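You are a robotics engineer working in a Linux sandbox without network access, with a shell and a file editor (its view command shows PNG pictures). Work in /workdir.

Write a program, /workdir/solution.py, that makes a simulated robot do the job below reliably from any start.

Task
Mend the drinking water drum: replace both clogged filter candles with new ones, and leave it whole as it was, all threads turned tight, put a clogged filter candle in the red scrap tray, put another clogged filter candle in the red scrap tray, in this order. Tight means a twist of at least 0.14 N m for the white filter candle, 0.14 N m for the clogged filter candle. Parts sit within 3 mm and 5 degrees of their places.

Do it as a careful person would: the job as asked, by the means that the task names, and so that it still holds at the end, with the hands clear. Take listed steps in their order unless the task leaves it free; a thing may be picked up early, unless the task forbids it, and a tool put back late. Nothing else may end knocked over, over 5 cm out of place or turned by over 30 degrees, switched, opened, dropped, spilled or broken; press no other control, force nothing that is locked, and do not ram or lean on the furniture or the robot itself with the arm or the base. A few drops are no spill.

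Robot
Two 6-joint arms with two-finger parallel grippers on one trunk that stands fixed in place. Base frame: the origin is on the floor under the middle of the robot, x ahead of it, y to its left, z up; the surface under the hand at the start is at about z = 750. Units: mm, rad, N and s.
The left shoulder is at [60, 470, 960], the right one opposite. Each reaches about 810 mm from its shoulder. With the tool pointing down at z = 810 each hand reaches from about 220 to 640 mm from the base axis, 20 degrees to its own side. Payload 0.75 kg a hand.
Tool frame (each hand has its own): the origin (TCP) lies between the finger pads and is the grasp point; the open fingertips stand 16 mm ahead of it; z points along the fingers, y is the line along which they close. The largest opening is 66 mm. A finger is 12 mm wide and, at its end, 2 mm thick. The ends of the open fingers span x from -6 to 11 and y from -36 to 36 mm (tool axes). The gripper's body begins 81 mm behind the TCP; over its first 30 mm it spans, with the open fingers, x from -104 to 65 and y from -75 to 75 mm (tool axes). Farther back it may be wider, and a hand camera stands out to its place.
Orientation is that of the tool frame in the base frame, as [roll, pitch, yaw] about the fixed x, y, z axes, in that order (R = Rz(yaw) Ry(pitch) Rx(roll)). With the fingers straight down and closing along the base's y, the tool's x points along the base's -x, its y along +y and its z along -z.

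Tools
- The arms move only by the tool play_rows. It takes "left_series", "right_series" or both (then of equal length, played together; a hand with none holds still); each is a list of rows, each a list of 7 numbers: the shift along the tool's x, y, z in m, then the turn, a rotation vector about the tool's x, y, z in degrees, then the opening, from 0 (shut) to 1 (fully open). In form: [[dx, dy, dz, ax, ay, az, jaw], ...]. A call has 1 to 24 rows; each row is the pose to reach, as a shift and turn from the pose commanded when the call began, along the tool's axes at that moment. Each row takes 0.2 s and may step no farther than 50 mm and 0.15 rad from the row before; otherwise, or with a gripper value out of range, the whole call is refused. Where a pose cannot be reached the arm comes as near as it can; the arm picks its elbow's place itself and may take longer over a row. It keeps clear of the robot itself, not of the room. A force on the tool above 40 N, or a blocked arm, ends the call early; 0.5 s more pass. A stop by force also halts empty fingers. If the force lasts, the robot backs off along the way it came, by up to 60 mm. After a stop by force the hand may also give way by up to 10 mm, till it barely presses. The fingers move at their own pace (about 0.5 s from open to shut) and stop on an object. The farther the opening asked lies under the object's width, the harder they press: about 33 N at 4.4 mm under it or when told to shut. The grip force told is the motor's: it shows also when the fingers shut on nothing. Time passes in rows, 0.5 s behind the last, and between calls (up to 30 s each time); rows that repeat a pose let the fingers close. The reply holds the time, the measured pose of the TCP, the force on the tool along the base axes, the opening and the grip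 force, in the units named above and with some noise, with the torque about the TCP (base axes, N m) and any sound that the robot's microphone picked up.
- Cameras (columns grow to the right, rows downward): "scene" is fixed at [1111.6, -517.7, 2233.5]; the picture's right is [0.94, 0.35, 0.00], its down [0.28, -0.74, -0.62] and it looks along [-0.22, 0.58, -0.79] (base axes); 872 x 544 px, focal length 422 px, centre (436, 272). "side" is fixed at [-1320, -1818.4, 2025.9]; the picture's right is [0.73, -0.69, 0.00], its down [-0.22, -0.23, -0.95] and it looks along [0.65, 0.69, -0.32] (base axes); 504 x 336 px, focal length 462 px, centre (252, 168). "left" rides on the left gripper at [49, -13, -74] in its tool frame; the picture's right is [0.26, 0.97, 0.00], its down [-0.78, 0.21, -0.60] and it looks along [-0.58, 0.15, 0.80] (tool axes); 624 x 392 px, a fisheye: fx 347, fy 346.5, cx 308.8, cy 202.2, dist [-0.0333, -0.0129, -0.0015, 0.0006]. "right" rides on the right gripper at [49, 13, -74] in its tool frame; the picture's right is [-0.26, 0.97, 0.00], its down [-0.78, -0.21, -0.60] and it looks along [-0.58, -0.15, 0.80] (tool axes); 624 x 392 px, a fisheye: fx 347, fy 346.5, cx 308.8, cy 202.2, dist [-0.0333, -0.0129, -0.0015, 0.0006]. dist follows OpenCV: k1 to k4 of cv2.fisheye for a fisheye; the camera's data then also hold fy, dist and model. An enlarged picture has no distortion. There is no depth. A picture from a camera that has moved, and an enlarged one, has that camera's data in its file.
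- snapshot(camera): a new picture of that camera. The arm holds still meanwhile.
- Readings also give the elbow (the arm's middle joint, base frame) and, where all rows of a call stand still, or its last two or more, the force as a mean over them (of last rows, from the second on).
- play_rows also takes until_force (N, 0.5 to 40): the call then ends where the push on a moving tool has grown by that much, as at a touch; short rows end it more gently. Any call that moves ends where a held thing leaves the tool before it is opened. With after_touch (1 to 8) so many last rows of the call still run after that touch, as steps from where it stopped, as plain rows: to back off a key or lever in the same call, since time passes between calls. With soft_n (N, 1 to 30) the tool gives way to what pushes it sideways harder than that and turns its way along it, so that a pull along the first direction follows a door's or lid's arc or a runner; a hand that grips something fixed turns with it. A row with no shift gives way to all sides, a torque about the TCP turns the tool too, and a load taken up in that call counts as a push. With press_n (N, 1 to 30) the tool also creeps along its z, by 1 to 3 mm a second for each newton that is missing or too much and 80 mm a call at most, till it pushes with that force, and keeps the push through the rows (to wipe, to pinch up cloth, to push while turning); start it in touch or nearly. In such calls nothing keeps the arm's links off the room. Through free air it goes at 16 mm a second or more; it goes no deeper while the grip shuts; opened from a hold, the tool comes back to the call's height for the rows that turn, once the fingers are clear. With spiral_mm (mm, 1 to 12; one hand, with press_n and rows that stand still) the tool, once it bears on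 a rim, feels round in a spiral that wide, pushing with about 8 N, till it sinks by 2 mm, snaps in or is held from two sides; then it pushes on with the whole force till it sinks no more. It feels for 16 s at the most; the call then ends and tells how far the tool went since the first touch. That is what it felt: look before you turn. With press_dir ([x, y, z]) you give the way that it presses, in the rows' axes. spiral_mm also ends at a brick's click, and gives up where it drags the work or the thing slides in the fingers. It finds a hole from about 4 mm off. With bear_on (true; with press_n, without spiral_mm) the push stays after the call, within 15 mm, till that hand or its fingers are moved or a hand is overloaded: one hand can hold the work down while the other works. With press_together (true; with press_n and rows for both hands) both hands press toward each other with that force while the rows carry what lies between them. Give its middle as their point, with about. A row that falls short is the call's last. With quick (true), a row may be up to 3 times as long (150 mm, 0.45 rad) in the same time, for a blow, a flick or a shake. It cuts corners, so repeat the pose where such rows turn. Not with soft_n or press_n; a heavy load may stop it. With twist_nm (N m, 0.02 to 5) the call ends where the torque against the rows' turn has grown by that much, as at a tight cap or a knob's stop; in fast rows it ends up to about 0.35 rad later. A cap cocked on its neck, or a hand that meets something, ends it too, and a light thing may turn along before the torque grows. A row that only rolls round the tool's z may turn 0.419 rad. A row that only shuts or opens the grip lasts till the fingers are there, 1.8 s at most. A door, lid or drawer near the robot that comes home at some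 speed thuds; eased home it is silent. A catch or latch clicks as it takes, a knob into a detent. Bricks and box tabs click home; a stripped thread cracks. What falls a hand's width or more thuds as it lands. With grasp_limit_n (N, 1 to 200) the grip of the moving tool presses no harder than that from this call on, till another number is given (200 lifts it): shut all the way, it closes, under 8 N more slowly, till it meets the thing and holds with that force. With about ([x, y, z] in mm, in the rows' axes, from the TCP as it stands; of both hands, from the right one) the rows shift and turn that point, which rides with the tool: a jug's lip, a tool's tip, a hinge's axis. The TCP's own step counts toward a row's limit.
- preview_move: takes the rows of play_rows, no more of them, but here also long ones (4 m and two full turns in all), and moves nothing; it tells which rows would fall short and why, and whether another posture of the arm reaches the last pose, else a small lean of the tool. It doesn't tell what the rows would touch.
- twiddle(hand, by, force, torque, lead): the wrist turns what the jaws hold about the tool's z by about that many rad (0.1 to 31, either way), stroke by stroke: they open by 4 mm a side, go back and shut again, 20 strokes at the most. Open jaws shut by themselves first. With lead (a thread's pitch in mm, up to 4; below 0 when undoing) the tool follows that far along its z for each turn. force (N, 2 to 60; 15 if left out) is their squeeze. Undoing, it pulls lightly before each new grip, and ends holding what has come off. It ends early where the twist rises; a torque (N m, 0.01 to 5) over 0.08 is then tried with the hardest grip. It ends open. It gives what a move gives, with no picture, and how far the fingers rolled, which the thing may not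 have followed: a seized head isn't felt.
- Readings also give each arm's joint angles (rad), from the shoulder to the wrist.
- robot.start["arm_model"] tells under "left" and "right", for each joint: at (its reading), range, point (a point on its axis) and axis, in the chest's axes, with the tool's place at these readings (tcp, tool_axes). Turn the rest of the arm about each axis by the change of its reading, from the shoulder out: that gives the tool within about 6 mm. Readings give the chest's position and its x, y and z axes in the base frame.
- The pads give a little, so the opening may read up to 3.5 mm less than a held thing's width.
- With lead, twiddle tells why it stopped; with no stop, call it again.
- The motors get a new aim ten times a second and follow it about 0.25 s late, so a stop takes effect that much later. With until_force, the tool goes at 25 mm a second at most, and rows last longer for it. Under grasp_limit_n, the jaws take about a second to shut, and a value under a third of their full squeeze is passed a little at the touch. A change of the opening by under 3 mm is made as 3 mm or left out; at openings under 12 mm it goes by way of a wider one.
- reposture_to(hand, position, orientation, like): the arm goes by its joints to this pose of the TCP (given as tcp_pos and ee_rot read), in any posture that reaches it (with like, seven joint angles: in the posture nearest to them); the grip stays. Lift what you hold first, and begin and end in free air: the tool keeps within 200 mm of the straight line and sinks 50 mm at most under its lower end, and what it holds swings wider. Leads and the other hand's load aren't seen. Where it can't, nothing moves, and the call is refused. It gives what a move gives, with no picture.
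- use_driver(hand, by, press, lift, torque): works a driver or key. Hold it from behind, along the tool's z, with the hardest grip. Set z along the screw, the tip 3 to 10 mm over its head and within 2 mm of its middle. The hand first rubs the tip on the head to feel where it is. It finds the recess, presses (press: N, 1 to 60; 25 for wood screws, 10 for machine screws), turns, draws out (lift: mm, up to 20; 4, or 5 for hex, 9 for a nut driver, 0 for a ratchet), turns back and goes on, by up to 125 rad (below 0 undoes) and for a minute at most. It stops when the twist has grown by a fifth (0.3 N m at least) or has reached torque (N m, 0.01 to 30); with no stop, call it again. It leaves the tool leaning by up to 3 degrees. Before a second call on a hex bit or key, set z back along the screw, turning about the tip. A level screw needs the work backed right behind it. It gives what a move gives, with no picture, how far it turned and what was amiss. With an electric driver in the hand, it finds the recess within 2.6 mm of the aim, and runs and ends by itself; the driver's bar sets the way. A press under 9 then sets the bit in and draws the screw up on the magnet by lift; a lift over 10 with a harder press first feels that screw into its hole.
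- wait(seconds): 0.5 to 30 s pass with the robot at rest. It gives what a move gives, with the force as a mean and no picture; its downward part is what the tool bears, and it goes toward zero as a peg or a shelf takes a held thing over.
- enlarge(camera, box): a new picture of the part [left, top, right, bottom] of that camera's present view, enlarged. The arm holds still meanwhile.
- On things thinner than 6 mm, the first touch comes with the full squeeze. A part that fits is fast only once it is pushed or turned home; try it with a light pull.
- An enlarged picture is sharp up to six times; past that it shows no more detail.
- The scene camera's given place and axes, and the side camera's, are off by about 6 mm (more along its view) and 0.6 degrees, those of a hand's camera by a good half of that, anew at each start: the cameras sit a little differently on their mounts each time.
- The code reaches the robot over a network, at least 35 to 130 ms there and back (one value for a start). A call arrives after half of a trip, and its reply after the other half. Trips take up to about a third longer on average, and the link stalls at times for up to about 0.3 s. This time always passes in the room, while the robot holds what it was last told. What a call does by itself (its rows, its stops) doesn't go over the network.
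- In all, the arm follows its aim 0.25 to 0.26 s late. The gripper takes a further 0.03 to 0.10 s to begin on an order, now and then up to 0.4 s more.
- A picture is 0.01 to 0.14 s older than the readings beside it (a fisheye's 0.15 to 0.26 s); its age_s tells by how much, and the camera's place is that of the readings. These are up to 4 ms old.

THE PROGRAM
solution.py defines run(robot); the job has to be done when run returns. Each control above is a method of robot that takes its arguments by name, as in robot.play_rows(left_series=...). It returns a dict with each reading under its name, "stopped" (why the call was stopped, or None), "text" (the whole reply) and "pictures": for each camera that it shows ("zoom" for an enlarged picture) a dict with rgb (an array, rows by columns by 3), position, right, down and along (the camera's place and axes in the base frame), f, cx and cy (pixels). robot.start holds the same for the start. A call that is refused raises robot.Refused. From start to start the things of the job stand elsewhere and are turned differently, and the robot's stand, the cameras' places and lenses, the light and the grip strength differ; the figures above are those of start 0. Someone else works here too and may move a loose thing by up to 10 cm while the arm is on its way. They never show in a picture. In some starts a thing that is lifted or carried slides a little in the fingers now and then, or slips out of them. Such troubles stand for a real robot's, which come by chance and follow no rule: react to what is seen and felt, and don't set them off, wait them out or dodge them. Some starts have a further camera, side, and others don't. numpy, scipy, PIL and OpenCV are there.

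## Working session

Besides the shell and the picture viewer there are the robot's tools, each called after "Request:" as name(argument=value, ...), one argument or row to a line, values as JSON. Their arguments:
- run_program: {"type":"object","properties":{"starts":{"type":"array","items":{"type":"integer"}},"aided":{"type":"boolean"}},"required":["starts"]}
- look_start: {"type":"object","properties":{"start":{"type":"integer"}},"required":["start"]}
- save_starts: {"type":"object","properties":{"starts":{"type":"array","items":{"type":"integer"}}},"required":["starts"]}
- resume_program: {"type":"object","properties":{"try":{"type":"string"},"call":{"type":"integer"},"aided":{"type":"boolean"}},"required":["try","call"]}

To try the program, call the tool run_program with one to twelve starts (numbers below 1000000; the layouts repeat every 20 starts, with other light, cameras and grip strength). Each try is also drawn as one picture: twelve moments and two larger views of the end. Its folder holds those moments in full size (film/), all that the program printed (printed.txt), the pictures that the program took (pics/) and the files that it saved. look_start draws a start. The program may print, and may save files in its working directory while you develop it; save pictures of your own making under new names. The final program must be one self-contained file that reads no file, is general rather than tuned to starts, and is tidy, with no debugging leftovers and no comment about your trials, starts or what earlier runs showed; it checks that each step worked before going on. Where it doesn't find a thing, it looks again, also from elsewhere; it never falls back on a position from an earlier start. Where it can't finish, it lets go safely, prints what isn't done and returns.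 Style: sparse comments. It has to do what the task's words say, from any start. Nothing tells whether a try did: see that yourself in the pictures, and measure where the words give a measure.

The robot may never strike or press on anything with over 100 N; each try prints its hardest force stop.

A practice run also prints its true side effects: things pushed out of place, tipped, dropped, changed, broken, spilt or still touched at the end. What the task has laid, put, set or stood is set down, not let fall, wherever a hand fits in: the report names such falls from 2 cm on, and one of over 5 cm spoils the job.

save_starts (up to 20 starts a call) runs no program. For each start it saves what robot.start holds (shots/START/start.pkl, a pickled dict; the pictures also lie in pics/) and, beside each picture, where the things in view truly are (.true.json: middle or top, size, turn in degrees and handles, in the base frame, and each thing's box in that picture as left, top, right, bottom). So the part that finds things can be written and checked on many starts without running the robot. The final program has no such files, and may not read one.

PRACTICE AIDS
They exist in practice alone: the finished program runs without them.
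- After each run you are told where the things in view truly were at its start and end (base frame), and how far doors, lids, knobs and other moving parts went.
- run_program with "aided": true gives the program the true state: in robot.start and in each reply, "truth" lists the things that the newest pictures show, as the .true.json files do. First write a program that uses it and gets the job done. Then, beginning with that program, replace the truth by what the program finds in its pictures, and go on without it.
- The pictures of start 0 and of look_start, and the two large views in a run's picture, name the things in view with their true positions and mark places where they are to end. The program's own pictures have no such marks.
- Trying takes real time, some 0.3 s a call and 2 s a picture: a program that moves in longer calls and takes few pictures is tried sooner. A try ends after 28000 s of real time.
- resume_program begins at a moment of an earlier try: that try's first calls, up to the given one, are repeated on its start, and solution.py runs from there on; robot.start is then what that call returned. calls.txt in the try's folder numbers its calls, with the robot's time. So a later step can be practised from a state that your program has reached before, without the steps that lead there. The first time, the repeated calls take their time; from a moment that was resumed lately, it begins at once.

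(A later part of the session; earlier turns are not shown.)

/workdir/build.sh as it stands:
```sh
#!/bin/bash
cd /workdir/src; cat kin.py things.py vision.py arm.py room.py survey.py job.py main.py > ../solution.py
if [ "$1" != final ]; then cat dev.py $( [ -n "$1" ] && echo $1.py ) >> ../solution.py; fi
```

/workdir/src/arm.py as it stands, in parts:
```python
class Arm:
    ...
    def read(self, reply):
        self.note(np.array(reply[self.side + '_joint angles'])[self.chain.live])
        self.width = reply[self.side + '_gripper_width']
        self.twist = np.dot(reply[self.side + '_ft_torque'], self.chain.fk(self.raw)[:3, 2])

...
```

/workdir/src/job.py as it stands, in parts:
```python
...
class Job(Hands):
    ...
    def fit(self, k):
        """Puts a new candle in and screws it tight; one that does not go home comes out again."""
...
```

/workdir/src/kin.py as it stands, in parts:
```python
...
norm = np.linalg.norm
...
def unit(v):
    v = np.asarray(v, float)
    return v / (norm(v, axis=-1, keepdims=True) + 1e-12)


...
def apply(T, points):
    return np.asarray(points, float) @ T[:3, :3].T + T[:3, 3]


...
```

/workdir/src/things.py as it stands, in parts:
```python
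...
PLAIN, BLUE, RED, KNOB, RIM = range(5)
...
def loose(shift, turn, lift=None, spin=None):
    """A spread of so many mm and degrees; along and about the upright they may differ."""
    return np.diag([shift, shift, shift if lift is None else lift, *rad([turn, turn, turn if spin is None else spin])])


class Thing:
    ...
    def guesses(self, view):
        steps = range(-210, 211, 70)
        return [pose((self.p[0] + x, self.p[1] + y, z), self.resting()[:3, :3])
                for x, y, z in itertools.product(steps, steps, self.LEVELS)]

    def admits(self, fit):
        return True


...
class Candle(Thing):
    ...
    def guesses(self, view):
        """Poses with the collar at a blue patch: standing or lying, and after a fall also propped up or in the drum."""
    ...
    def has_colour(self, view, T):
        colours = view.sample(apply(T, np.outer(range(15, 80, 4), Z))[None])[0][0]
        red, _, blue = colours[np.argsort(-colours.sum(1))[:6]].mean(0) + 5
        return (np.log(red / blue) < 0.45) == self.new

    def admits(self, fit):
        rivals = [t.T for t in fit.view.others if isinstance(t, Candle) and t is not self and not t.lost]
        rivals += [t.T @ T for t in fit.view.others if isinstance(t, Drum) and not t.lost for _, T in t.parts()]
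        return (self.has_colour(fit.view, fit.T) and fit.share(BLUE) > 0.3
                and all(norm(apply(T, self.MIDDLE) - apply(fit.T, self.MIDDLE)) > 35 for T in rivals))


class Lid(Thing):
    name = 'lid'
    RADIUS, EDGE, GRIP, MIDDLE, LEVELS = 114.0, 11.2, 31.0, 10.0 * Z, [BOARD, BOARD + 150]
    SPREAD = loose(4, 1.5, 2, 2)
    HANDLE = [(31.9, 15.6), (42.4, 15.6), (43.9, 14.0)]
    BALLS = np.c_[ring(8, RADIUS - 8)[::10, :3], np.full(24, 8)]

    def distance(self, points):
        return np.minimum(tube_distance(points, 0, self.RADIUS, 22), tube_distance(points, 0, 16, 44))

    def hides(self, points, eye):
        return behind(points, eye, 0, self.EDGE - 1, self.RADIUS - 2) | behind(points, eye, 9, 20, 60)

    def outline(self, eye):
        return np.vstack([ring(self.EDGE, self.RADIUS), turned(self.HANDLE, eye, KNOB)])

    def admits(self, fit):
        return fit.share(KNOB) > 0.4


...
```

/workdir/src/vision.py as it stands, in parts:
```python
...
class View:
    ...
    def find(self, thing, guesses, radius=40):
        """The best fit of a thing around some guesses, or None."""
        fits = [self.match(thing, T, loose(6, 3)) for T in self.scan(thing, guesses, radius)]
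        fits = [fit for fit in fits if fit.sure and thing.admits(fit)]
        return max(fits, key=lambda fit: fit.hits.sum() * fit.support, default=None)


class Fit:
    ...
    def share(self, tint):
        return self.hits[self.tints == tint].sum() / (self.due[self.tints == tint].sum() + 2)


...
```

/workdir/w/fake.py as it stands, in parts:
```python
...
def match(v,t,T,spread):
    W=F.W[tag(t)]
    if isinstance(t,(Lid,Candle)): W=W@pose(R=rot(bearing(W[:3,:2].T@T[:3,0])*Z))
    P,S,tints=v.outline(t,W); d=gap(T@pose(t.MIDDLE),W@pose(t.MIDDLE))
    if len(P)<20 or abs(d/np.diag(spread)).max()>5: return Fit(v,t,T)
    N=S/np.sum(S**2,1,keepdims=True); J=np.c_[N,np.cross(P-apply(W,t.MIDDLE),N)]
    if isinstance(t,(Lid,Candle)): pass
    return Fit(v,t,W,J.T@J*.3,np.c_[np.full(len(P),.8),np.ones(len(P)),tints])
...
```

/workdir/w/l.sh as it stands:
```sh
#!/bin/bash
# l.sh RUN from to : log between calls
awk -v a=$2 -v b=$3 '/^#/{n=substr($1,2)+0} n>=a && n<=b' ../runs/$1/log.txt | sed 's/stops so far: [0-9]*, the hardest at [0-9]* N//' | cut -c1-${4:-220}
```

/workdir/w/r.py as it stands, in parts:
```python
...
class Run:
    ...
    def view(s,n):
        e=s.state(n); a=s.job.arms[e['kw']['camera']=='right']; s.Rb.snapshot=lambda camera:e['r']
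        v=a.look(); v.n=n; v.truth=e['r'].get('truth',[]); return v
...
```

```bash
cd /workdir && sed -n 330,640p src/job.py
```

```text
        """Slides the drum over the board by one of its candles, which may ease that one's thread."""
        arm, drum, options = self.left, self.drum, []
        if arm.held:
            self.fetch(self.right, arm.held)
        drum.T = drum.resting()
        for (candle, seat), lean in itertools.product(drum.parts(), rad([0, 12, 24])):
            p = apply(drum.T @ seat, self.TOP[:3, 3])
            grasp = pose(p, downward(arm.azimuth(p), lean))
            if arm.chain.stretch(goal @ inv(drum.T) @ grasp) > 6:
                options.append((3 * lean + 20 * (candle.undone > 1) + 5 * candle.new, self.approach(grasp)))
        self.close_on(arm, drum, *self.choose(arm, options))
        candle = min(drum.parts(), key=lambda part: norm(gap(drum.T @ part[1], arm.T)[:2]))[0]
        candle.undone = max(candle.undone, 0.5 * candle.new)
        arm.move(goal @ inv(drum.resting()) @ arm.T, step=4, within=2.5)
        drum.T = goal
        self.release(arm)
        self.see(arm, drum, spread=self.TURNED)

    def bring_near(self, k):
        """Keeps the drum as near to its place as the reach for a socket allows."""
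        arm, drum = self.left, self.drum
        if drum.lost:
            self.find_drum()
        above = shifted(drum.seat(k) @ self.TOP, 45 * Z)
        lack = 18 - arm.chain.stretch(self.home @ above)
        goal = shifted(self.home, -1.05 * lack * (lack > 4) * heading(arm.azimuth(apply(self.home, above[:3, 3]))))
        if arm.chain.stretch(drum.resting() @ above) < 9 or self.astray(goal, 25, 0.28):
            self.slide(goal)

    def way_in(self, k, grip, heights, rolls):
        """Plans the way down to a socket by two heights, leaning about the candle's tip where the arm is short."""
        arm, drum, options = self.left, self.drum, []
        drum.T = drum.resting()
        tip = apply(drum.T @ drum.seat(k), Candle.LENGTH * Z)

        def tool(height, roll, lean=0.0):
            axes = downward(arm.azimuth(tip), lean, -roll - arm.offset[5])
            return backed(pose(tip + height * Z, axes), Candle.LENGTH) @ grip

        for roll in rolls:
            cost = sum(4 * arm.hidden(drum, tool(height, roll)) for height in heights)
            options += [(cost + 2 * lean, [tool(heights[0], roll, lean), tool(heights[1], roll), tool(0, roll)])
                        for lean in rad([0, 6, 12, 18, 24])]
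        return self.choose(arm, options)

    def grip_socket(self, k, way):
        """Grips a socket's candle with room for the wrist to roll one way; tells whether the grip is a new one."""
        arm, height = self.left, 80
        if arm.jaw == 0:
            if way * arm.raw[5] < self.ROLL - 0.4:
                return False
            self.release(arm, distance=46)
            arm.roll(-way * self.ROLL)
            height = 44
        self.bring_near(k)
        self.close_on(arm, self.drum, *self.way_in(k, self.TOP, (height, 44), [-way * self.ROLL]))
        return True

    def turn(self, k, angle, force=6, **options):
        """Unscrews a socket's candle by an angle, leaning on it; tells whether no twist stopped it."""
        arm, candle = self.left, self.drum.candles[k]
        way, goal = np.sign(angle), candle.undone + angle
        while way * (goal - candle.undone) > 0.08:
            self.grip_socket(k, way)
            arm.press(force)
            before = arm.raw[5]
            ran = arm.roll(np.clip(arm.command[5] + goal - candle.undone, -self.ROLL, self.ROLL), touch=True, **options)
            candle.undone += arm.raw[5] - before
            if not ran or abs(arm.raw[5] - arm.command[5]) > 0.06:
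                return False
        return True

    def loosen(self, k):
        """Breaks a thread's hold while leaning on it, so that the drum does not turn along."""
        arm, drum = self.left, self.drum
        self.grip_socket(k, 1)
        for force in (14, 22, 28):
            before, roll, undone = drum.T, arm.command[5], drum.candles[k].undone
            self.turn(k, 0.22, force, step=0.06)
            self.see(arm, drum, spread=self.TURNED)
            if abs(gap(before, drum.T)[5]) < 0.1:
                return self.turn(k, 1.3, force, step=0.15)
            arm.roll(roll, step=0.06, touch=True)
            drum.T, drum.candles[k].undone = before, undone
        raise Trouble('the drum turns along with the candle')

    def detach(self, k):
        candle = self.drum.candles[k]
        candle.T, candle.lost = self.drum.T @ self.drum.seat(k), False
        self.drum.candles[k] = None
        self.things.append(candle)

    def attach(self, k, candle):
        self.left.held, self.drum.candles[k] = None, candle
        self.things.remove(candle)

    def gauge(self, k, candle):
        """How far a candle's tip is beside and above its seat."""
        tip = apply(inv(self.drum.T @ self.drum.seat(k)) @ candle.T, candle.LENGTH * Z)
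        return norm(tip[:2]), candle.LENGTH - tip[2]

    def take_out(self, k):
        arm, drum, candle = self.left, self.drum, self.drum.candles[k]
        if not candle:
            return
        if candle.undone > candle.THREAD - 0.5:
            # A thread that has only just caught lets go only after it has been turned in a little.
            candle.undone = candle.THREAD
            self.grip_socket(k, 0.5)
        elif candle.undone < 1 or candle.new:
            self.loosen(k)
        if not self.turn(k, candle.THREAD - 1.2 - candle.undone):
            raise Trouble(f'the {candle.name} does not turn')
        self.turn(k, 3.8, step=0.15, twist_nm=0.32)
        self.detach(k)
        self.hold(arm, candle)
        low = arm.T
        arm.move(shifted(low, 20 * Z), step=5, touch=True)
        if not self.track(arm.look(), drum) or norm(gap(drum.T, drum.resting()) * [0, 0, 1, 120, 120, 0]) > 5:
            arm.move(shifted(low, -2 * Z), step=5, touch=True)
            self.attach(k, candle)
            raise Trouble(f'the {candle.name} is not free of its thread')
        arm.move(self.way_in(k, inv(arm.hold), (155, 22), [arm.raw[5]])[1][0], step=15)

    def fetch(self, arm, candle):
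        """Also gets a candle that has fallen back into a socket."""
        drum = self.drum
        if candle.lost:
            self.track(self.seek(candle).view, drum)
            for k in (0, 1):
                if not drum.candles[k] and self.gauge(k, candle)[0] < 8 and candle.T[2, 2] < -0.995:
                    self.attach(k, candle)
                    candle.undone = candle.THREAD
        if candle in drum.candles:
            self.take_out(drum.candles.index(candle))
        super().fetch(arm, candle)

    def lay_aside(self, candle):
        self.fetch(self.right, candle)
        self.lay(self.right, self.lane())

    def put_in(self, k):
        """Stands a new candle in a socket."""
        arm, drum, candle = self.left, self.drum, self.new[k]
        self.bring_near(k)
        self.fetch(arm, candle)
        if not self.track(arm.look(), candle) or arm.hold[2, 2] < 0.96:
            self.fetch(self.right, candle)
            self.fetch(arm, candle)
            self.see(arm, candle)
        q, poses = self.way_in(k, inv(arm.hold), (155, 22), np.linspace(-1, 2.6, 10))
        above, hover = (inv(drum.T) @ T @ arm.hold for T in poses[:2])
        self.go(arm, q)
        self.see(arm, drum, candle)
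        arm.move(drum.T @ above @ inv(arm.hold), within=8)
        for _ in range(6):
            for within in (2.5, 1.0, 1.0, 1.0):
                arm.move(drum.T @ hover @ inv(arm.hold), 12, within, point=apply(arm.hold, candle.LENGTH * Z))
                self.see(arm, drum, candle)
                if self.gauge(k, candle)[0] < 1.4:
                    break
            arm.move(shifted(drum.T @ hover @ inv(arm.hold), -19 * Z), step=4, touch=True)
            self.see(arm, drum, candle)
            beside, rise = self.gauge(k, candle)
            if beside < 3 and rise < 8.4:
                self.attach(k, candle)
                candle.undone = candle.THREAD
                if norm(apply(arm.hold, candle.LENGTH * Z)[:2]) > 4:
                    self.release(arm)
                return
        arm.move(poses[0], step=15)
        raise Trouble('the new candle does not find its socket')

    def snug(self, k):
        """Turns a candle on in small steps; tells whether the twist has come up to tight."""
        arm, drum, candle = self.left, self.drum, self.drum.candles[k]
        twists, pressing = [0], False
        while candle.undone > -4:
            if self.grip_socket(k, -1) or not pressing:
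                arm.press(14)
                first = drum.T
            step = 0.04 if twists[-1] < 0.2 else 0.012 * (twists[-1] < self.TIGHT)
            pressing = arm.roll(arm.command[5] - step, touch=True)
            candle.undone -= max(step, 0.01)
            twists.append(-arm.twist)
            if min(twists[-2:]) > self.TIGHT:
                return True
            if len(twists) % 16 == 0:
                self.see(arm, drum, spread=self.TURNED)
                if gap(first, drum.T)[5] < -0.12:
                    if np.median(twists[-5:]) < self.TIGHT - 0.08:
                        raise Trouble('the drum turns along with the candle')
                    return True
        return False

    def fit(self, k):
        """Puts a new candle in and screws it tight; one that does not go home comes out again."""
        arm, drum, candle = self.left, self.drum, self.new[k]
        if candle not in drum.candles:
            self.put_in(k)
        if candle.undone > 1:
            self.turn(k, 0.6 - candle.undone, twist_nm=0.2)
        tight = self.snug(k)
        arm.roll(arm.raw[5])
        self.release(arm)
        self.see(arm, drum, spread=self.TURNED)
        self.detach(k)
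        seen = arm.look().track(candle, candle.T, candle.SPREAD)
        candle.T = seen.T
        home = self.gauge(k, candle)[1] < 3.5 if seen.sure else candle.undone < 3
        self.attach(k, candle)
        if not (tight and home):
            self.take_out(k)
            raise Trouble('the new candle does not come tight on its seat')
        candle.undone = 0.0

    def lid_lean(self):
        """Looks which way the lid leans: toward its low side."""
        self.see(self.left, self.lid, spread=self.HELD)
        return self.lid.T[:3, 2] * (1, 1, 0)

    def close_drum(self):
        arm, lid, drum = self.left, self.lid, self.drum
        self.open_drum()
        self.find_drum()
        if self.astray(self.home, 30, 0.35):
            self.slide(self.home)
        for k, candle in enumerate(self.new):
            if candle.undone:
                self.fit(k)
        place = self.carry_lid([(0, drum.resting() @ self.closed)])
        for _ in range(6):
            self.lower(arm, place, within=0.8)
            lean = self.lid_lean()
            if norm(lean) < rad(1.2):
                break
            place = shifted(place, 1.8 * unit(lean))
        if norm(lean) < rad(3) and lid.p[2] < lid.LEVELS[1] + 6:
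            self.release(arm)
        if arm.held or norm(self.lid_lean()) > rad(1.3) or lid.p[2] > lid.LEVELS[1] + 3:
            raise Trouble('the lid does not sit in the drum')
        self.park(arm)

    def in_tray(self, candle):
        return self.tray.contains(candle.middle) and not self.holder(candle)

    def scrap(self, candle):
        tray = self.tray
        if tray.lost and self.right.held:
            self.lay_aside(self.right.held)
        if not self.right.held:
            self.seek(tray, distance=260)
        if candle.lost:
            self.seek(candle)
        if candle.fallen and self.in_tray(candle):
            with contextlib.suppress(OutOfReach):
                self.fetch(self.right, candle)
        if not self.in_tray(candle):
            self.fetch(self.right, candle)
            spots = itertools.product((-4, 4), (-51, -43, -35, 0, 35, 43, 51), (0, np.pi), (0, -0.2, 0.2))
            self.lay(self.right, [(abs(abs(y) - 43) / 12 + abs(turn),
                                   tray.resting() @ Candle.at((x, y, tray.FLOOR + 25), end + turn, np.pi / 2))
                                  for x, y, end, turn in spots], tray)
        if not self.in_tray(candle):
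            raise Trouble('the clogged candle does not lie in the tray')

    def clear(self):
        for arm in self.arms:
            self.park(arm)

    def recover(self):
        """Frees the empty hands, and takes the full ones off whatever they touch."""
        empty, full = ([arm for arm in self.arms if bool(arm.held) == loaded] for loaded in (False, True))
        for arm in empty + full + empty:
            arm.lag = arm.LAG.copy()
            with contextlib.suppress(Trouble):
                other = self.other(arm)
                if arm.held and other.distance(arm.balls(arm.q)[0], other.q, False).min() < 45:
                    arm.move(backed(arm.T, 45), step=8)
                elif arm.held:
                    arm.move(shifted(arm.T, 15 * Z), step=8)
                elif arm.jaw == 0 or self.gaps(arm, [arm.q]).min() < 15:
                    self.release(arm)

    def attempt(self, step, *arguments):
        for self.failures in range(7):
            try:
                step(*arguments)
                return True
            except Trouble as trouble:
                print(f'Trouble: {trouble}.')
                self.recover()
        return False

    def let_go(self):
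        for arm in self.arms:
            if arm.held is self.lid:
                self.attempt(self.open_drum)
            elif arm.held:
                self.attempt(self.lay_aside, arm.held)
        for arm in self.arms:
            with contextlib.suppress(Trouble):
                if arm.held:
                    centres, radii = arm.balls(arm.q)
                    arm.move(shifted(arm.T, (BOARD - np.min(centres[:, 2] - radii)) * Z), step=5, touch=True)
                    self.release(arm)
        self.attempt(self.clear)
```

```bash
cd /workdir && python3 - <<'E'
import re
p='src/things.py'; s=open(p).read()
old=s[s.index("        return (self.has_colour(fit.view, fit.T) and fit.share(BLUE) > 0.3\n"):s.index("\n\nclass Lid")]
new='''        collar = apply(fit.T, 108 * Z)
        for T in rivals:
            apart = apply(T, 108 * Z) - collar
            in_line = norm(apart) < 110 and norm(np.cross(apart, unit(collar - fit.view.eye))) < 22
            if in_line or norm(apply(T, self.MIDDLE) - apply(fit.T, self.MIDDLE)) < 35:
                return False
        return self.has_colour(fit.view, fit.T) and fit.share(BLUE) > 0.3
'''
s=s.replace(old,new); open(p,'w').write(s)
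E
grep -n "def admits" -A 12 src/things.py | sed -n 5,20p; cat w/r.py; ./build.sh
```

```text
106-class Block(Thing):
107-    def __init__(self, T, low, high):
108-        self.T, self.lost, self.low, self.high = T, False, low, high
109-
110-    def distance(self, points):
111-        return box_distance(points, self.low, self.high)
112-
113-
114-class Candle(Thing):
--
162:    def admits(self, fit):
163-        rivals = [t.T for t in fit.view.others if isinstance(t, Candle) and t is not self and not t.lost]
164-        rivals += [t.T @ T for t in fit.view.others if isinstance(t, Drum) and not t.lost for _, T in t.parts()]
165-        collar = apply(fit.T, 108 * Z)
166-        for T in rivals:
167-            apart = apply(T, 108 * Z) - collar
# helpers for full runs (3-tuple logs)
import pickle,sys,os,glob,json,time
os.environ['DEVLOG']='/dev/null'
from lib import grid
src=''.join(open(f'/workdir/src/{f}.py').read() for f in 'kin things vision arm room survey job'.split()); exec(src)
np.set_printoptions(precision=2,suppress=True,linewidth=200)
class Run:
    def __init__(s,name):
        s.name=name; s.start,s.LOG,s.EV=pickle.load(open(f'/workdir/runs/{name}/log.pkl','rb'))
        class Rb: start=s.start
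        s.Rb=Rb; s.job=j=Job(Rb)
        s.T=dict(lid=j.lid,tray=j.tray,drum=j.drum,**{f'new{k}':j.new[k] for k in (0,1)},**{f'clogged{k}':j.clogged[k] for k in (0,1)})
    def state(s,n):
        "job as it was when call n was made"
        e=s.LOG[n-1]; j=s.job
        j.things=[s.T[k] for k in e['things']]
        for k,(T,lost) in e['things'].items(): s.T[k].T,s.T[k].lost=T.copy(),lost
        j.drum.candles=[c and s.T[c[0]] for c in e['sockets']]
        for c in e['sockets']:
            if c: s.T[c[0]].undone=c[1]
        for a in j.arms:
            st=e['arms'][a.side]; a.raw,a.slack,a.width,a.command,a.hold,a.jaw=st['raw'],st['slack'],st['width'],st['command'],st['hold'],st['jaw']; a.correct(st['error']); a.held=st['held'] and s.T[st['held']]
        return e
    def view(s,n):
        e=s.state(n); a=s.job.arms[e['kw']['camera']=='right']; s.Rb.snapshot=lambda camera:e['r']
        v=a.look(); v.n=n; v.truth=e['r'].get('truth',[]); return v
def show(v,fits,sc=1,txt=''):
    im=v.lens['rgb'].copy(); im[v.open==0]=(im[v.open==0]*0.7+[0,0,50]).astype(np.uint8)
    im=cv2.resize(im,None,fx=sc,fy=sc,interpolation=cv2.INTER_CUBIC if sc>1 else cv2.INTER_AREA)
    for f in fits:
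        P,S,t=v.outline(f.thing,f.T)
        if not len(P): continue
        cl,pl=v.edges(P,S,t,6); H=(cl*np.exp(-pl**2/2)).max(1)
        for u,h in zip(v.pixels(P),H): cv2.circle(im,tuple(np.rint(((u+.5)*sc-.5)*16).astype(int)),int(16*max(1.2,sc*.9)),(0,255,0) if h>.4 else (255,0,255),-1,cv2.LINE_AA,4)
    cv2.putText(im,f"{getattr(v,'n','')} "+' '.join(f'{f.support:.2f}' for f in fits)+txt,(5,18),0,0.55,(255,255,0),2); return im

def furnish(R):
    J=R.job
    for e in R.LOG:
        if 'carry_lid' in e['who']: break
    a,b=(apply(e['things'][f'new{k}'][0],60*Z) for k in (0,1))
    J.board=pose((*(a+b)[:2]/2,BOARD),rot((bearing(b-a)-np.pi/2)*Z))
    J.furniture=[Block(J.board,(-35,-80,0),(35,80,16)),Block(J.board@pose((314,0,0),rot(rad(30)*Y)),(0,74,-200),(200,494,305))]
    return J
```

```bash
cd /workdir && w/l.sh 027_start75 252 258 220; w/l.sh 027_start110 202 208 220
```

```text
awk: fatal: cannot open file `../runs/027_start75/log.txt' for reading: No such file or directory
awk: fatal: cannot open file `../runs/027_start110/log.txt' for reading: No such file or directory
```

```bash
cd /workdir/w && ./l.sh 027_start75 253 256 220; ./l.sh 027_start110 203 206 220; cat > t90.py <<'E'
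from r import *
for name,n in (('027_start75',255),('027_start110',205)):
    R=Run(name); v=R.view(n)
    lost=[(k,t) for k,t in R.T.items() if t.lost]
    for k,t in lost:
        if isinstance(t,Candle) and t in R.job.things:
            t.fallen=True
            f=v.find(t,t.guesses(v)); print(name,n,k,f and (f.support,apply(f.T,63.5*Z).round()), [o['centre'] for o in v.truth if 'white' in o['name']])
# survey: both white candles are still found
for name in sorted(glob.glob('/workdir/runs/026_start*')):
    R=Run(os.path.basename(name)); out=[]
    for ev in R.EV:
        if ev['kind']=='find' and ev['tag'].startswith('new'):
            v=R.view(ev['n']); t=R.T[ev['tag']]
            if ev['T'] is not None:
                others=[R.T['new0']] if ev['tag']=='new1' else []
                first=[e for e in R.EV if e['kind']=='find' and e['tag']=='new0' and e['T'] is not None][0]
                if others and ev['n']<40: others[0].T,others[0].lost=first['T'],False
                v.T=ev['cam']; f=v.match(t,ev['T'],loose(1,0.5)); out.append((ev['tag'],ev['n'],bool(t.admits(f))))
    print(R.name,out)
E
python3 t90.py
```

```text
#253 t523.0 way_in.grip l 2 [468.7, 108.5, 1037.6] q [ 0.73  0.55  0.86 -0.01  1.52  0.61] F [-7.5, 6.3, -2.6] tw 0.05 w 57.6 heard: thud
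!! TROUBLE the new candle slipped out of the left hand ['fit', 'put_in', 'way_in', 'check_loads']
== fit [0] try 2 t523.0
     plan [ 0.66  0.45  1.09  0.    1.6  -0.84] [ 443.  171. 1013.] [ 0. -0. -1.]
#254 t528.5 look_at.go l 17 [446.9, 181.2, 1006.2] q [ 0.65  0.46  1.1  -0.02  1.6  -0.8 ] F [16.0, -12.6, 2.8] tw -0.06 w 57.6
#255 SNAP l seek.look_at drum[653,331,780]y-90t0 whit[385,-295,826]y-90t0 whit[429,165,806]y34t92 clog[478,204,849]y-91t0 clog[458,-37,783]y141t92 DRUM[478,154,838]y-91t0 filt[796,-56,892]y-90t0
     find new0 0.57/47 [ 386.4 -261.1  849.7] tilt 18.1 err [ 1.4 33.9 23.7]
     track new0 0.57/46 [ 386.  -262.1  849.2] tilt 17.6 err [ 1.  32.9 23.2] moved [-0.3 -1.  -0.5] 
     track drum 0.81/269 [475.3 144.9 839.5] tilt 0.2 yaw 88.8 err [-2.7 -9.1  1.5] moved [-0.  -2.2  1.5] 
     gauge [386.5   0.9]
#256 t542.3 park.go l 19 [336.9, 390.0, 1282.0] q [ 0.28 -0.47  1.4   0.01  1.5   0.06] F [6.5, -1.6, 8.4] tw 0.01 w 57.6
     plan [ 1.03  1.05  1.07 -0.84  2.11 -0.79] [ 386. -265.  901.] [ 0.17 -0.96 -0.22]
#203 SNAP r seek.look_at drum[704,327,780]y-91t0 whit[435,-295,826]y-90t0 whit[-10553,2001,-59995]y-113t85 clog[495,222,849]y-92t0 clog[507,-34,783]y138t92 red[573,-335,786]y-90t0
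     find new0 None
     plan [-0.3   0.19  1.23 -0.    1.97 -0.26] [ 407. -577. 1095.] [-0.23  0.07 -0.97]
#204 t488.3 look_at.go r 22 [403.9, -579.0, 1093.6] q [-0.3   0.19  1.23 -0.02  1.98 -0.29] F [-13.7, 4.8, -9.4] tw 0.02 w 57.8
#205 SNAP r seek.look_at drum[704,327,780]y-91t0 whit[435,-295,826]y-90t0 whit[-10553,2001,-59995]y-113t85 clog[507,-34,783]y138t92 red[573,-335,786]y-90t0
     find new0 0.51/55 [ 434.4 -320.9  856.9] tilt 9.4 err [ -0.6 -25.9  30.9]
     track new0 0.53/56 [ 434.5 -320.   856.1] tilt 8.3 err [ -0.5 -25.   30.1] moved [ 0.1  0.9 -0.8] 
     track drum 0.00/0 [497.7 172.6 838. ] tilt 0.0 yaw 87.5 moved [0. 0. 0.] UNSURE
     gauge [437.9   7.8]
     plan [-0.28  0.5   2.03  1.18  1.37  0.57] [ 435. -319.  908.] [ 0.07  0.92 -0.38]
#206 t500.7 close_on.grip r 2 [404.7, -579.2, 1094.1] q [-0.3   0.19  1.23 -0.02  1.98 -0.29] F [0.5, -1.2, 2.1] tw -0.03 w 65.8
027_start75 255 new0 None [[385.0, -295.0, 826.0], [429.0, 165.0, 806.0]]
027_start110 205 new0 None [[435.0, -295.0, 826.0], [-10553.0, 2001.0, -59995.0]]
026_start100 [('new0', 10, True), ('new1', 15, True)]
026_start101 [('new0', 10, True), ('new1', 10, True)]
026_start102 [('new0', 9, True), ('new1', 9, True)]
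026_start103 [('new0', 10, True), ('new1', 10, True)]
026_start104 [('new0', 8, True), ('new1', 17, True), ('new1', 482, True)]
026_start105 [('new0', 8, True), ('new1', 13, True)]
026_start106 [('new0', 8, True), ('new1', 10, True)]
026_start107 [('new0', 8, True), ('new1', 13, True)]
026_start108 [('new0', 8, True), ('new1', 16, True)]
026_start109 [('new0', 8, True), ('new1', 10, True)]
026_start110 [('new0', 8, True), ('new1', 8, True), ('new0', 217, True)]
026_start111 [('new0', 8, True), ('new1', 8, True)]
```

```bash
cd /workdir && ./build.sh && cp -r src old/src_ctx11a && python3 -c "import ast;ast.parse(open('solution.py').read())"
```

```text
(no output)
```

Request:
run_program(
  starts=[112,113,114,115,116,117,118,119,120,121,122,123],
)

```text
start 112: the program ran to its end; ended at 1120 s after 682 calls; force stops 0; side effects: none; picture: runs/028_start112/film.png
truly, at the start (base frame, mm): drum lid middle [530.0, 300.0, 930.0], turned -90.0 degrees; white filter candle middle [435.0, -145.0, 826.0], turned -90.0 degrees; white filter candle middle [435.0, -235.0, 826.0], turned -90.0 degrees; scrap top [573.0, -185.0, 763.0], turned -90.0 degrees; red scrap tray middle [573.0, -185.0, 786.0], turned -90.0 degrees
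truly, at the end (base frame, mm): drum lid middle [533.0, 307.0, 930.0], turned -92.0 degrees; white filter candle middle [535.0, 355.0, 849.0], turned -124.0 degrees; white filter candle middle [528.0, 255.0, 849.0], turned 60.0 degrees; clogged filter candle middle [577.0, -144.0, 787.0], turned 109.0 degrees; clogged filter candle middle [586.0, -229.0, 787.0], turned 87.0 degrees; scrap top [575.0, -184.0, 763.0], turned -90.0 degrees
Done.

start 113: the program ran to its end; ended at 1118 s after 650 calls; force stops 0; side effects: none; picture: runs/028_start113/film.png
truly, at the start (base frame, mm): drum lid middle [430.0, 150.0, 930.0], turned -90.0 degrees; white filter candle middle [335.0, -295.0, 826.0], turned -90.0 degrees; white filter candle middle [335.0, -385.0, 826.0], turned -90.0 degrees; scrap top [473.0, -335.0, 763.0], turned -90.0 degrees; filter drum middle [430.0, 150.0, 838.0], turned -90.0 degrees; red scrap tray middle [473.0, -335.0, 786.0], turned -90.0 degrees; filter board middle [565.0, -50.0, 762.0], turned -90.0 degrees
truly, at the end (base frame, mm): drum lid middle [422.0, 174.0, 930.0], turned -92.0 degrees; white filter candle middle [422.0, 225.0, 849.0], turned 67.0 degrees; white filter candle middle [420.0, 125.0, 849.0], turned 20.0 degrees; clogged filter candle middle [474.0, -290.0, 787.0], turned 97.0 degrees; clogged filter candle middle [474.0, -379.0, 787.0], turned 91.0 degrees; scrap top [475.0, -334.0, 763.0], turned -90.0 degrees
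Done.

start 114: the program ran to its end; ended at 1080 s after 650 calls; force stops 0; side effects: none; picture: runs/028_start114/film.png
truly, at the start (base frame, mm): drum lid middle [430.0, 200.0, 930.0], turned -90.0 degrees; white filter candle middle [335.0, -245.0, 826.0], turned -90.0 degrees; white filter candle middle [335.0, -335.0, 826.0], turned -90.0 degrees; scrap top [473.0, -285.0, 763.0], turned -90.0 degrees; red scrap tray middle [473.0, -285.0, 786.0], turned -90.0 degrees; filter drum middle [430.0, 200.0, 838.0], turned -90.0 degrees; filter board middle [565.0, 0.0, 762.0], turned -90.0 degrees
truly, at the end (base frame, mm): drum lid middle [425.0, 197.0, 930.0], turned -90.0 degrees; white filter candle middle [426.0, 248.0, 849.0], turned 64.0 degrees; white filter candle middle [422.0, 148.0, 849.0], turned 19.0 degrees; clogged filter candle middle [475.0, -242.0, 788.0], turned -80.0 degrees; clogged filter candle middle [474.0, -332.0, 787.0], turned 81.0 degrees; scrap top [474.0, -284.0, 763.0], turned -90.0 degrees
Done.

start 115: the program ran to its end; ended at 1127 s after 681 calls; force stops 0; side effects: none; picture: runs/028_start115/film.png
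truly, at the start (base frame, mm): drum lid middle [480.0, 150.0, 930.0], turned -90.0 degrees; white filter candle middle [385.0, -295.0, 826.0], turned -90.0 degrees; white filter candle middle [385.0, -385.0, 826.0], turned -90.0 degrees; scrap top [523.0, -335.0, 763.0], turned -90.0 degrees
truly, at the end (base frame, mm): drum lid middle [487.0, 154.0, 930.0], turned -88.0 degrees; white filter candle middle [486.0, 204.0, 849.0], turned 50.0 degrees; white filter candle middle [484.0, 104.0, 849.0], turned 10.0 degrees; clogged filter candle middle [520.0, -293.0, 787.0], turned 93.0 degrees; clogged filter candle middle [522.0, -380.0, 787.0], turned 80.0 degrees; scrap top [524.0, -335.0, 763.0], turned -90.0 degrees
Done.

start 116: the program ran to its end; ended at 1077 s after 610 calls; force stops 0; side effects: none; picture: runs/028_start116/film.png
truly, at the start (base frame, mm): drum lid middle [530.0, 300.0, 930.0], turned -90.0 degrees; white filter candle middle [435.0, -145.0, 826.0], turned -90.0 degrees; white filter candle middle [435.0, -235.0, 826.0], turned -90.0 degrees; scrap top [573.0, -185.0, 763.0], turned -90.0 degrees; red scrap tray middle [573.0, -185.0, 786.0], turned -90.0 degrees
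truly, at the end (base frame, mm): drum lid middle [531.0, 309.0, 930.0], turned -91.0 degrees; white filter candle middle [529.0, 358.0, 849.0], turned 91.0 degrees; white filter candle middle [528.0, 258.0, 849.0], turned 69.0 degrees; clogged filter candle middle [583.0, -229.0, 787.0], turned -109.0 degrees; clogged filter candle middle [583.0, -143.0, 787.0], turned 109.0 degrees; scrap top [574.0, -184.0, 763.0], turned -90.0 degrees
Done.

start 117: the program ran to its end; ended at 1075 s after 639 calls; force stops 0; side effects: none; picture: runs/028_start117/film.png
truly, at the start (base frame, mm): drum lid middle [430.0, 250.0, 930.0], turned -90.0 degrees; white filter candle middle [335.0, -195.0, 826.0], turned -90.0 degrees; white filter candle middle [335.0, -285.0, 826.0], turned -90.0 degrees; scrap top [473.0, -235.0, 763.0], turned -90.0 degrees; filter drum middle [430.0, 250.0, 838.0], turned -90.0 degrees; red scrap tray middle [473.0, -235.0, 786.0], turned -90.0 degrees; filter board middle [565.0, 50.0, 762.0], turned -90.0 degrees
truly, at the end (base frame, mm): drum lid middle [419.0, 244.0, 930.0], turned -91.0 degrees; white filter candle middle [419.0, 295.0, 849.0], turned 120.0 degrees; white filter candle middle [415.0, 195.0, 849.0], turned 3.0 degrees; clogged filter candle middle [474.0, -191.0, 787.0], turned 99.0 degrees; clogged filter candle middle [468.0, -277.0, 787.0], turned -100.0 degrees; scrap top [475.0, -232.0, 763.0], turned -90.0 degrees
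Done.

start 118: the program ran to its end; ended at 1154 s after 730 calls; force stops 0; side effects: none; picture: runs/028_start118/film.png
truly, at the start (base frame, mm): drum lid middle [530.0, 250.0, 930.0], turned -90.0 degrees; white filter candle middle [435.0, -195.0, 826.0], turned -90.0 degrees; white filter candle middle [435.0, -285.0, 826.0], turned -90.0 degrees; scrap top [573.0, -235.0, 763.0], turned -90.0 degrees; filter drum middle [530.0, 250.0, 838.0], turned -90.0 degrees; red scrap tray middle [573.0, -235.0, 786.0], turned -90.0 degrees
truly, at the end (base frame, mm): drum lid middle [523.0, 271.0, 930.0], turned -92.0 degrees; white filter candle middle [519.0, 321.0, 849.0], turned 127.0 degrees; white filter candle middle [522.0, 221.0, 849.0], turned 50.0 degrees; clogged filter candle middle [574.0, -195.0, 787.0], turned 97.0 degrees; clogged filter candle middle [581.0, -279.0, 787.0], turned 86.0 degrees; scrap top [574.0, -235.0, 763.0], turned -90.0 degrees
Done.

start 119: the program ran to its end; ended at 1028 s after 472 calls; force stops 6, the hardest at 45 N; side effects: wf old0 was dropped, not set down; clogged filter candle was let fall 18 cm into its place; picture: runs/028_start119/film.png
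truly, at the start (base frame, mm): drum lid middle [530.0, 350.0, 930.0], turned -90.0 degrees; white filter candle middle [435.0, -95.0, 826.0], turned -90.0 degrees; white filter candle middle [435.0, -185.0, 826.0], turned -90.0 degrees; scrap top [573.0, -135.0, 763.0], turned -90.0 degrees; red scrap tray middle [573.0, -135.0, 786.0], turned -90.0 degrees; filter drum middle [530.0, 350.0, 838.0], turned -90.0 degrees
truly, at the end (base frame, mm): drum lid middle [699.0, 534.0, 780.0], turned -91.0 degrees; white filter candle middle [435.0, -95.0, 826.0], turned -90.0 degrees; white filter candle middle [522.0, 316.0, 849.0], turned 59.0 degrees; clogged filter candle middle [571.0, 347.0, 806.0], turned 58.0 degrees; clogged filter candle middle [433.0, 104.0, 783.0], turned 155.0 degrees; scrap top [573.0, -135.0, 763.0], turned -90.0 degrees
Trouble: the clogged candle slipped out of the left hand.
Trouble: the left arm was stopped.
Trouble: the left arm was stopped.
Trouble: the left arm was stopped.
Trouble: the left arm was stopped.
Trouble: the left arm was stopped.
Trouble: the left arm was stopped.
Not done: lay it aside; screw a new candle tight into the near socket; put the lid back; put a clogged candle in the tray; put the other one in the tray; take the hands clear

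start 120: the program ran to its end; ended at 1131 s after 650 calls; force stops 0; side effects: none; picture: runs/028_start120/film.png
truly, at the start (base frame, mm): drum lid middle [430.0, 250.0, 930.0], turned -90.0 degrees; white filter candle middle [335.0, -195.0, 826.0], turned -90.0 degrees; white filter candle middle [335.0, -285.0, 826.0], turned -90.0 degrees; scrap top [473.0, -235.0, 763.0], turned -90.0 degrees; red scrap tray middle [473.0, -235.0, 786.0], turned -90.0 degrees; filter drum middle [430.0, 250.0, 838.0], turned -90.0 degrees; filter board middle [565.0, 50.0, 762.0], turned -90.0 degrees
truly, at the end (base frame, mm): drum lid middle [421.0, 269.0, 930.0], turned -87.0 degrees; white filter candle middle [421.0, 318.0, 849.0], turned 138.0 degrees; white filter candle middle [422.0, 218.0, 849.0], turned 5.0 degrees; clogged filter candle middle [474.0, -190.0, 787.0], turned 99.0 degrees; clogged filter candle middle [472.0, -273.0, 787.0], turned 81.0 degrees; scrap top [476.0, -233.0, 763.0], turned -90.0 degrees
Done.

start 121: the program ran to its end; ended at 716 s after 284 calls; force stops 0; side effects: none; picture: runs/028_start121/film.png
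truly, at the start (base frame, mm): drum lid middle [430.0, 150.0, 930.0], turned -90.0 degrees; white filter candle middle [335.0, -295.0, 826.0], turned -90.0 degrees; white filter candle middle [335.0, -385.0, 826.0], turned -90.0 degrees; scrap top [473.0, -335.0, 763.0], turned -90.0 degrees; filter drum middle [430.0, 150.0, 838.0], turned -90.0 degrees; red scrap tray middle [473.0, -335.0, 786.0], turned -90.0 degrees; filter board middle [565.0, -50.0, 762.0], turned -90.0 degrees
truly, at the end (base frame, mm): drum lid middle [603.0, 329.0, 780.0], turned -90.0 degrees; white filter candle middle [335.0, -295.0, 826.0], turned -90.0 degrees; white filter candle middle [422.0, -143.0, 784.0], turned 134.0 degrees; clogged filter candle middle [427.0, 197.0, 849.0], turned -92.0 degrees; clogged filter candle middle [404.0, -39.0, 784.0], turned 124.0 degrees; scrap top [487.0, -342.0, 763.0], turned -90.0 degrees
Trouble: the new candle was not seen at its place.
Trouble: the new candle was not seen at its place.
Trouble: the new candle was not seen at its place.
Trouble: the new candle was not seen at its place.
Trouble: the new candle was not seen at its place.
Trouble: the new candle was not seen at its place.
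Trouble: the new candle was not seen at its place.
Trouble: the new candle was not seen at its place.
Not done: screw a new candle tight into the far socket; unscrew the near clogged candle; lay it aside; screw a new candle tight into the near socket; put the lid back; put a clogged candle in the tray; put the other one in the tray; take the hands clear

start 122: the program ran to its end; ended at 1185 s after 755 calls; force stops 0; side effects: none; picture: runs/028_start122/film.png
truly, at the start (base frame, mm): drum lid middle [530.0, 250.0, 930.0], turned -90.0 degrees; white filter candle middle [435.0, -195.0, 826.0], turned -90.0 degrees; white filter candle middle [435.0, -285.0, 826.0], turned -90.0 degrees; scrap top [573.0, -235.0, 763.0], turned -90.0 degrees; red scrap tray middle [573.0, -235.0, 786.0], turned -90.0 degrees
truly, at the end (base frame, mm): drum lid middle [528.0, 251.0, 930.0], turned -92.0 degrees; white filter candle middle [528.0, 303.0, 849.0], turned 89.0 degrees; white filter candle middle [525.0, 203.0, 849.0], turned 34.0 degrees; clogged filter candle middle [575.0, -278.0, 787.0], turned 98.0 degrees; clogged filter candle middle [574.0, -194.0, 787.0], turned 97.0 degrees; scrap top [574.0, -235.0, 763.0], turned -90.0 degrees
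Done.

start 123: the program ran to its end; ended at 1185 s after 682 calls; force stops 0; side effects: none; picture: runs/028_start123/film.png
truly, at the start (base frame, mm): drum lid middle [430.0, 150.0, 930.0], turned -90.0 degrees; white filter candle middle [335.0, -295.0, 826.0], turned -90.0 degrees; white filter candle middle [335.0, -385.0, 826.0], turned -90.0 degrees; scrap top [473.0, -335.0, 763.0], turned -90.0 degrees; filter drum middle [430.0, 150.0, 838.0], turned -90.0 degrees; red scrap tray middle [473.0, -335.0, 786.0], turned -90.0 degrees; filter board middle [565.0, -50.0, 762.0], turned -90.0 degrees
truly, at the end (base frame, mm): drum lid middle [415.0, 161.0, 930.0], turned -85.0 degrees; white filter candle middle [414.0, 213.0, 849.0], turned 63.0 degrees; white filter candle middle [416.0, 113.0, 849.0], turned 21.0 degrees; clogged filter candle middle [474.0, -290.0, 787.0], turned -98.0 degrees; clogged filter candle middle [473.0, -379.0, 787.0], turned 81.0 degrees; scrap top [473.0, -335.0, 763.0], turned -90.0 degrees
Trouble: the lid slipped out of the left hand.
Done.
```

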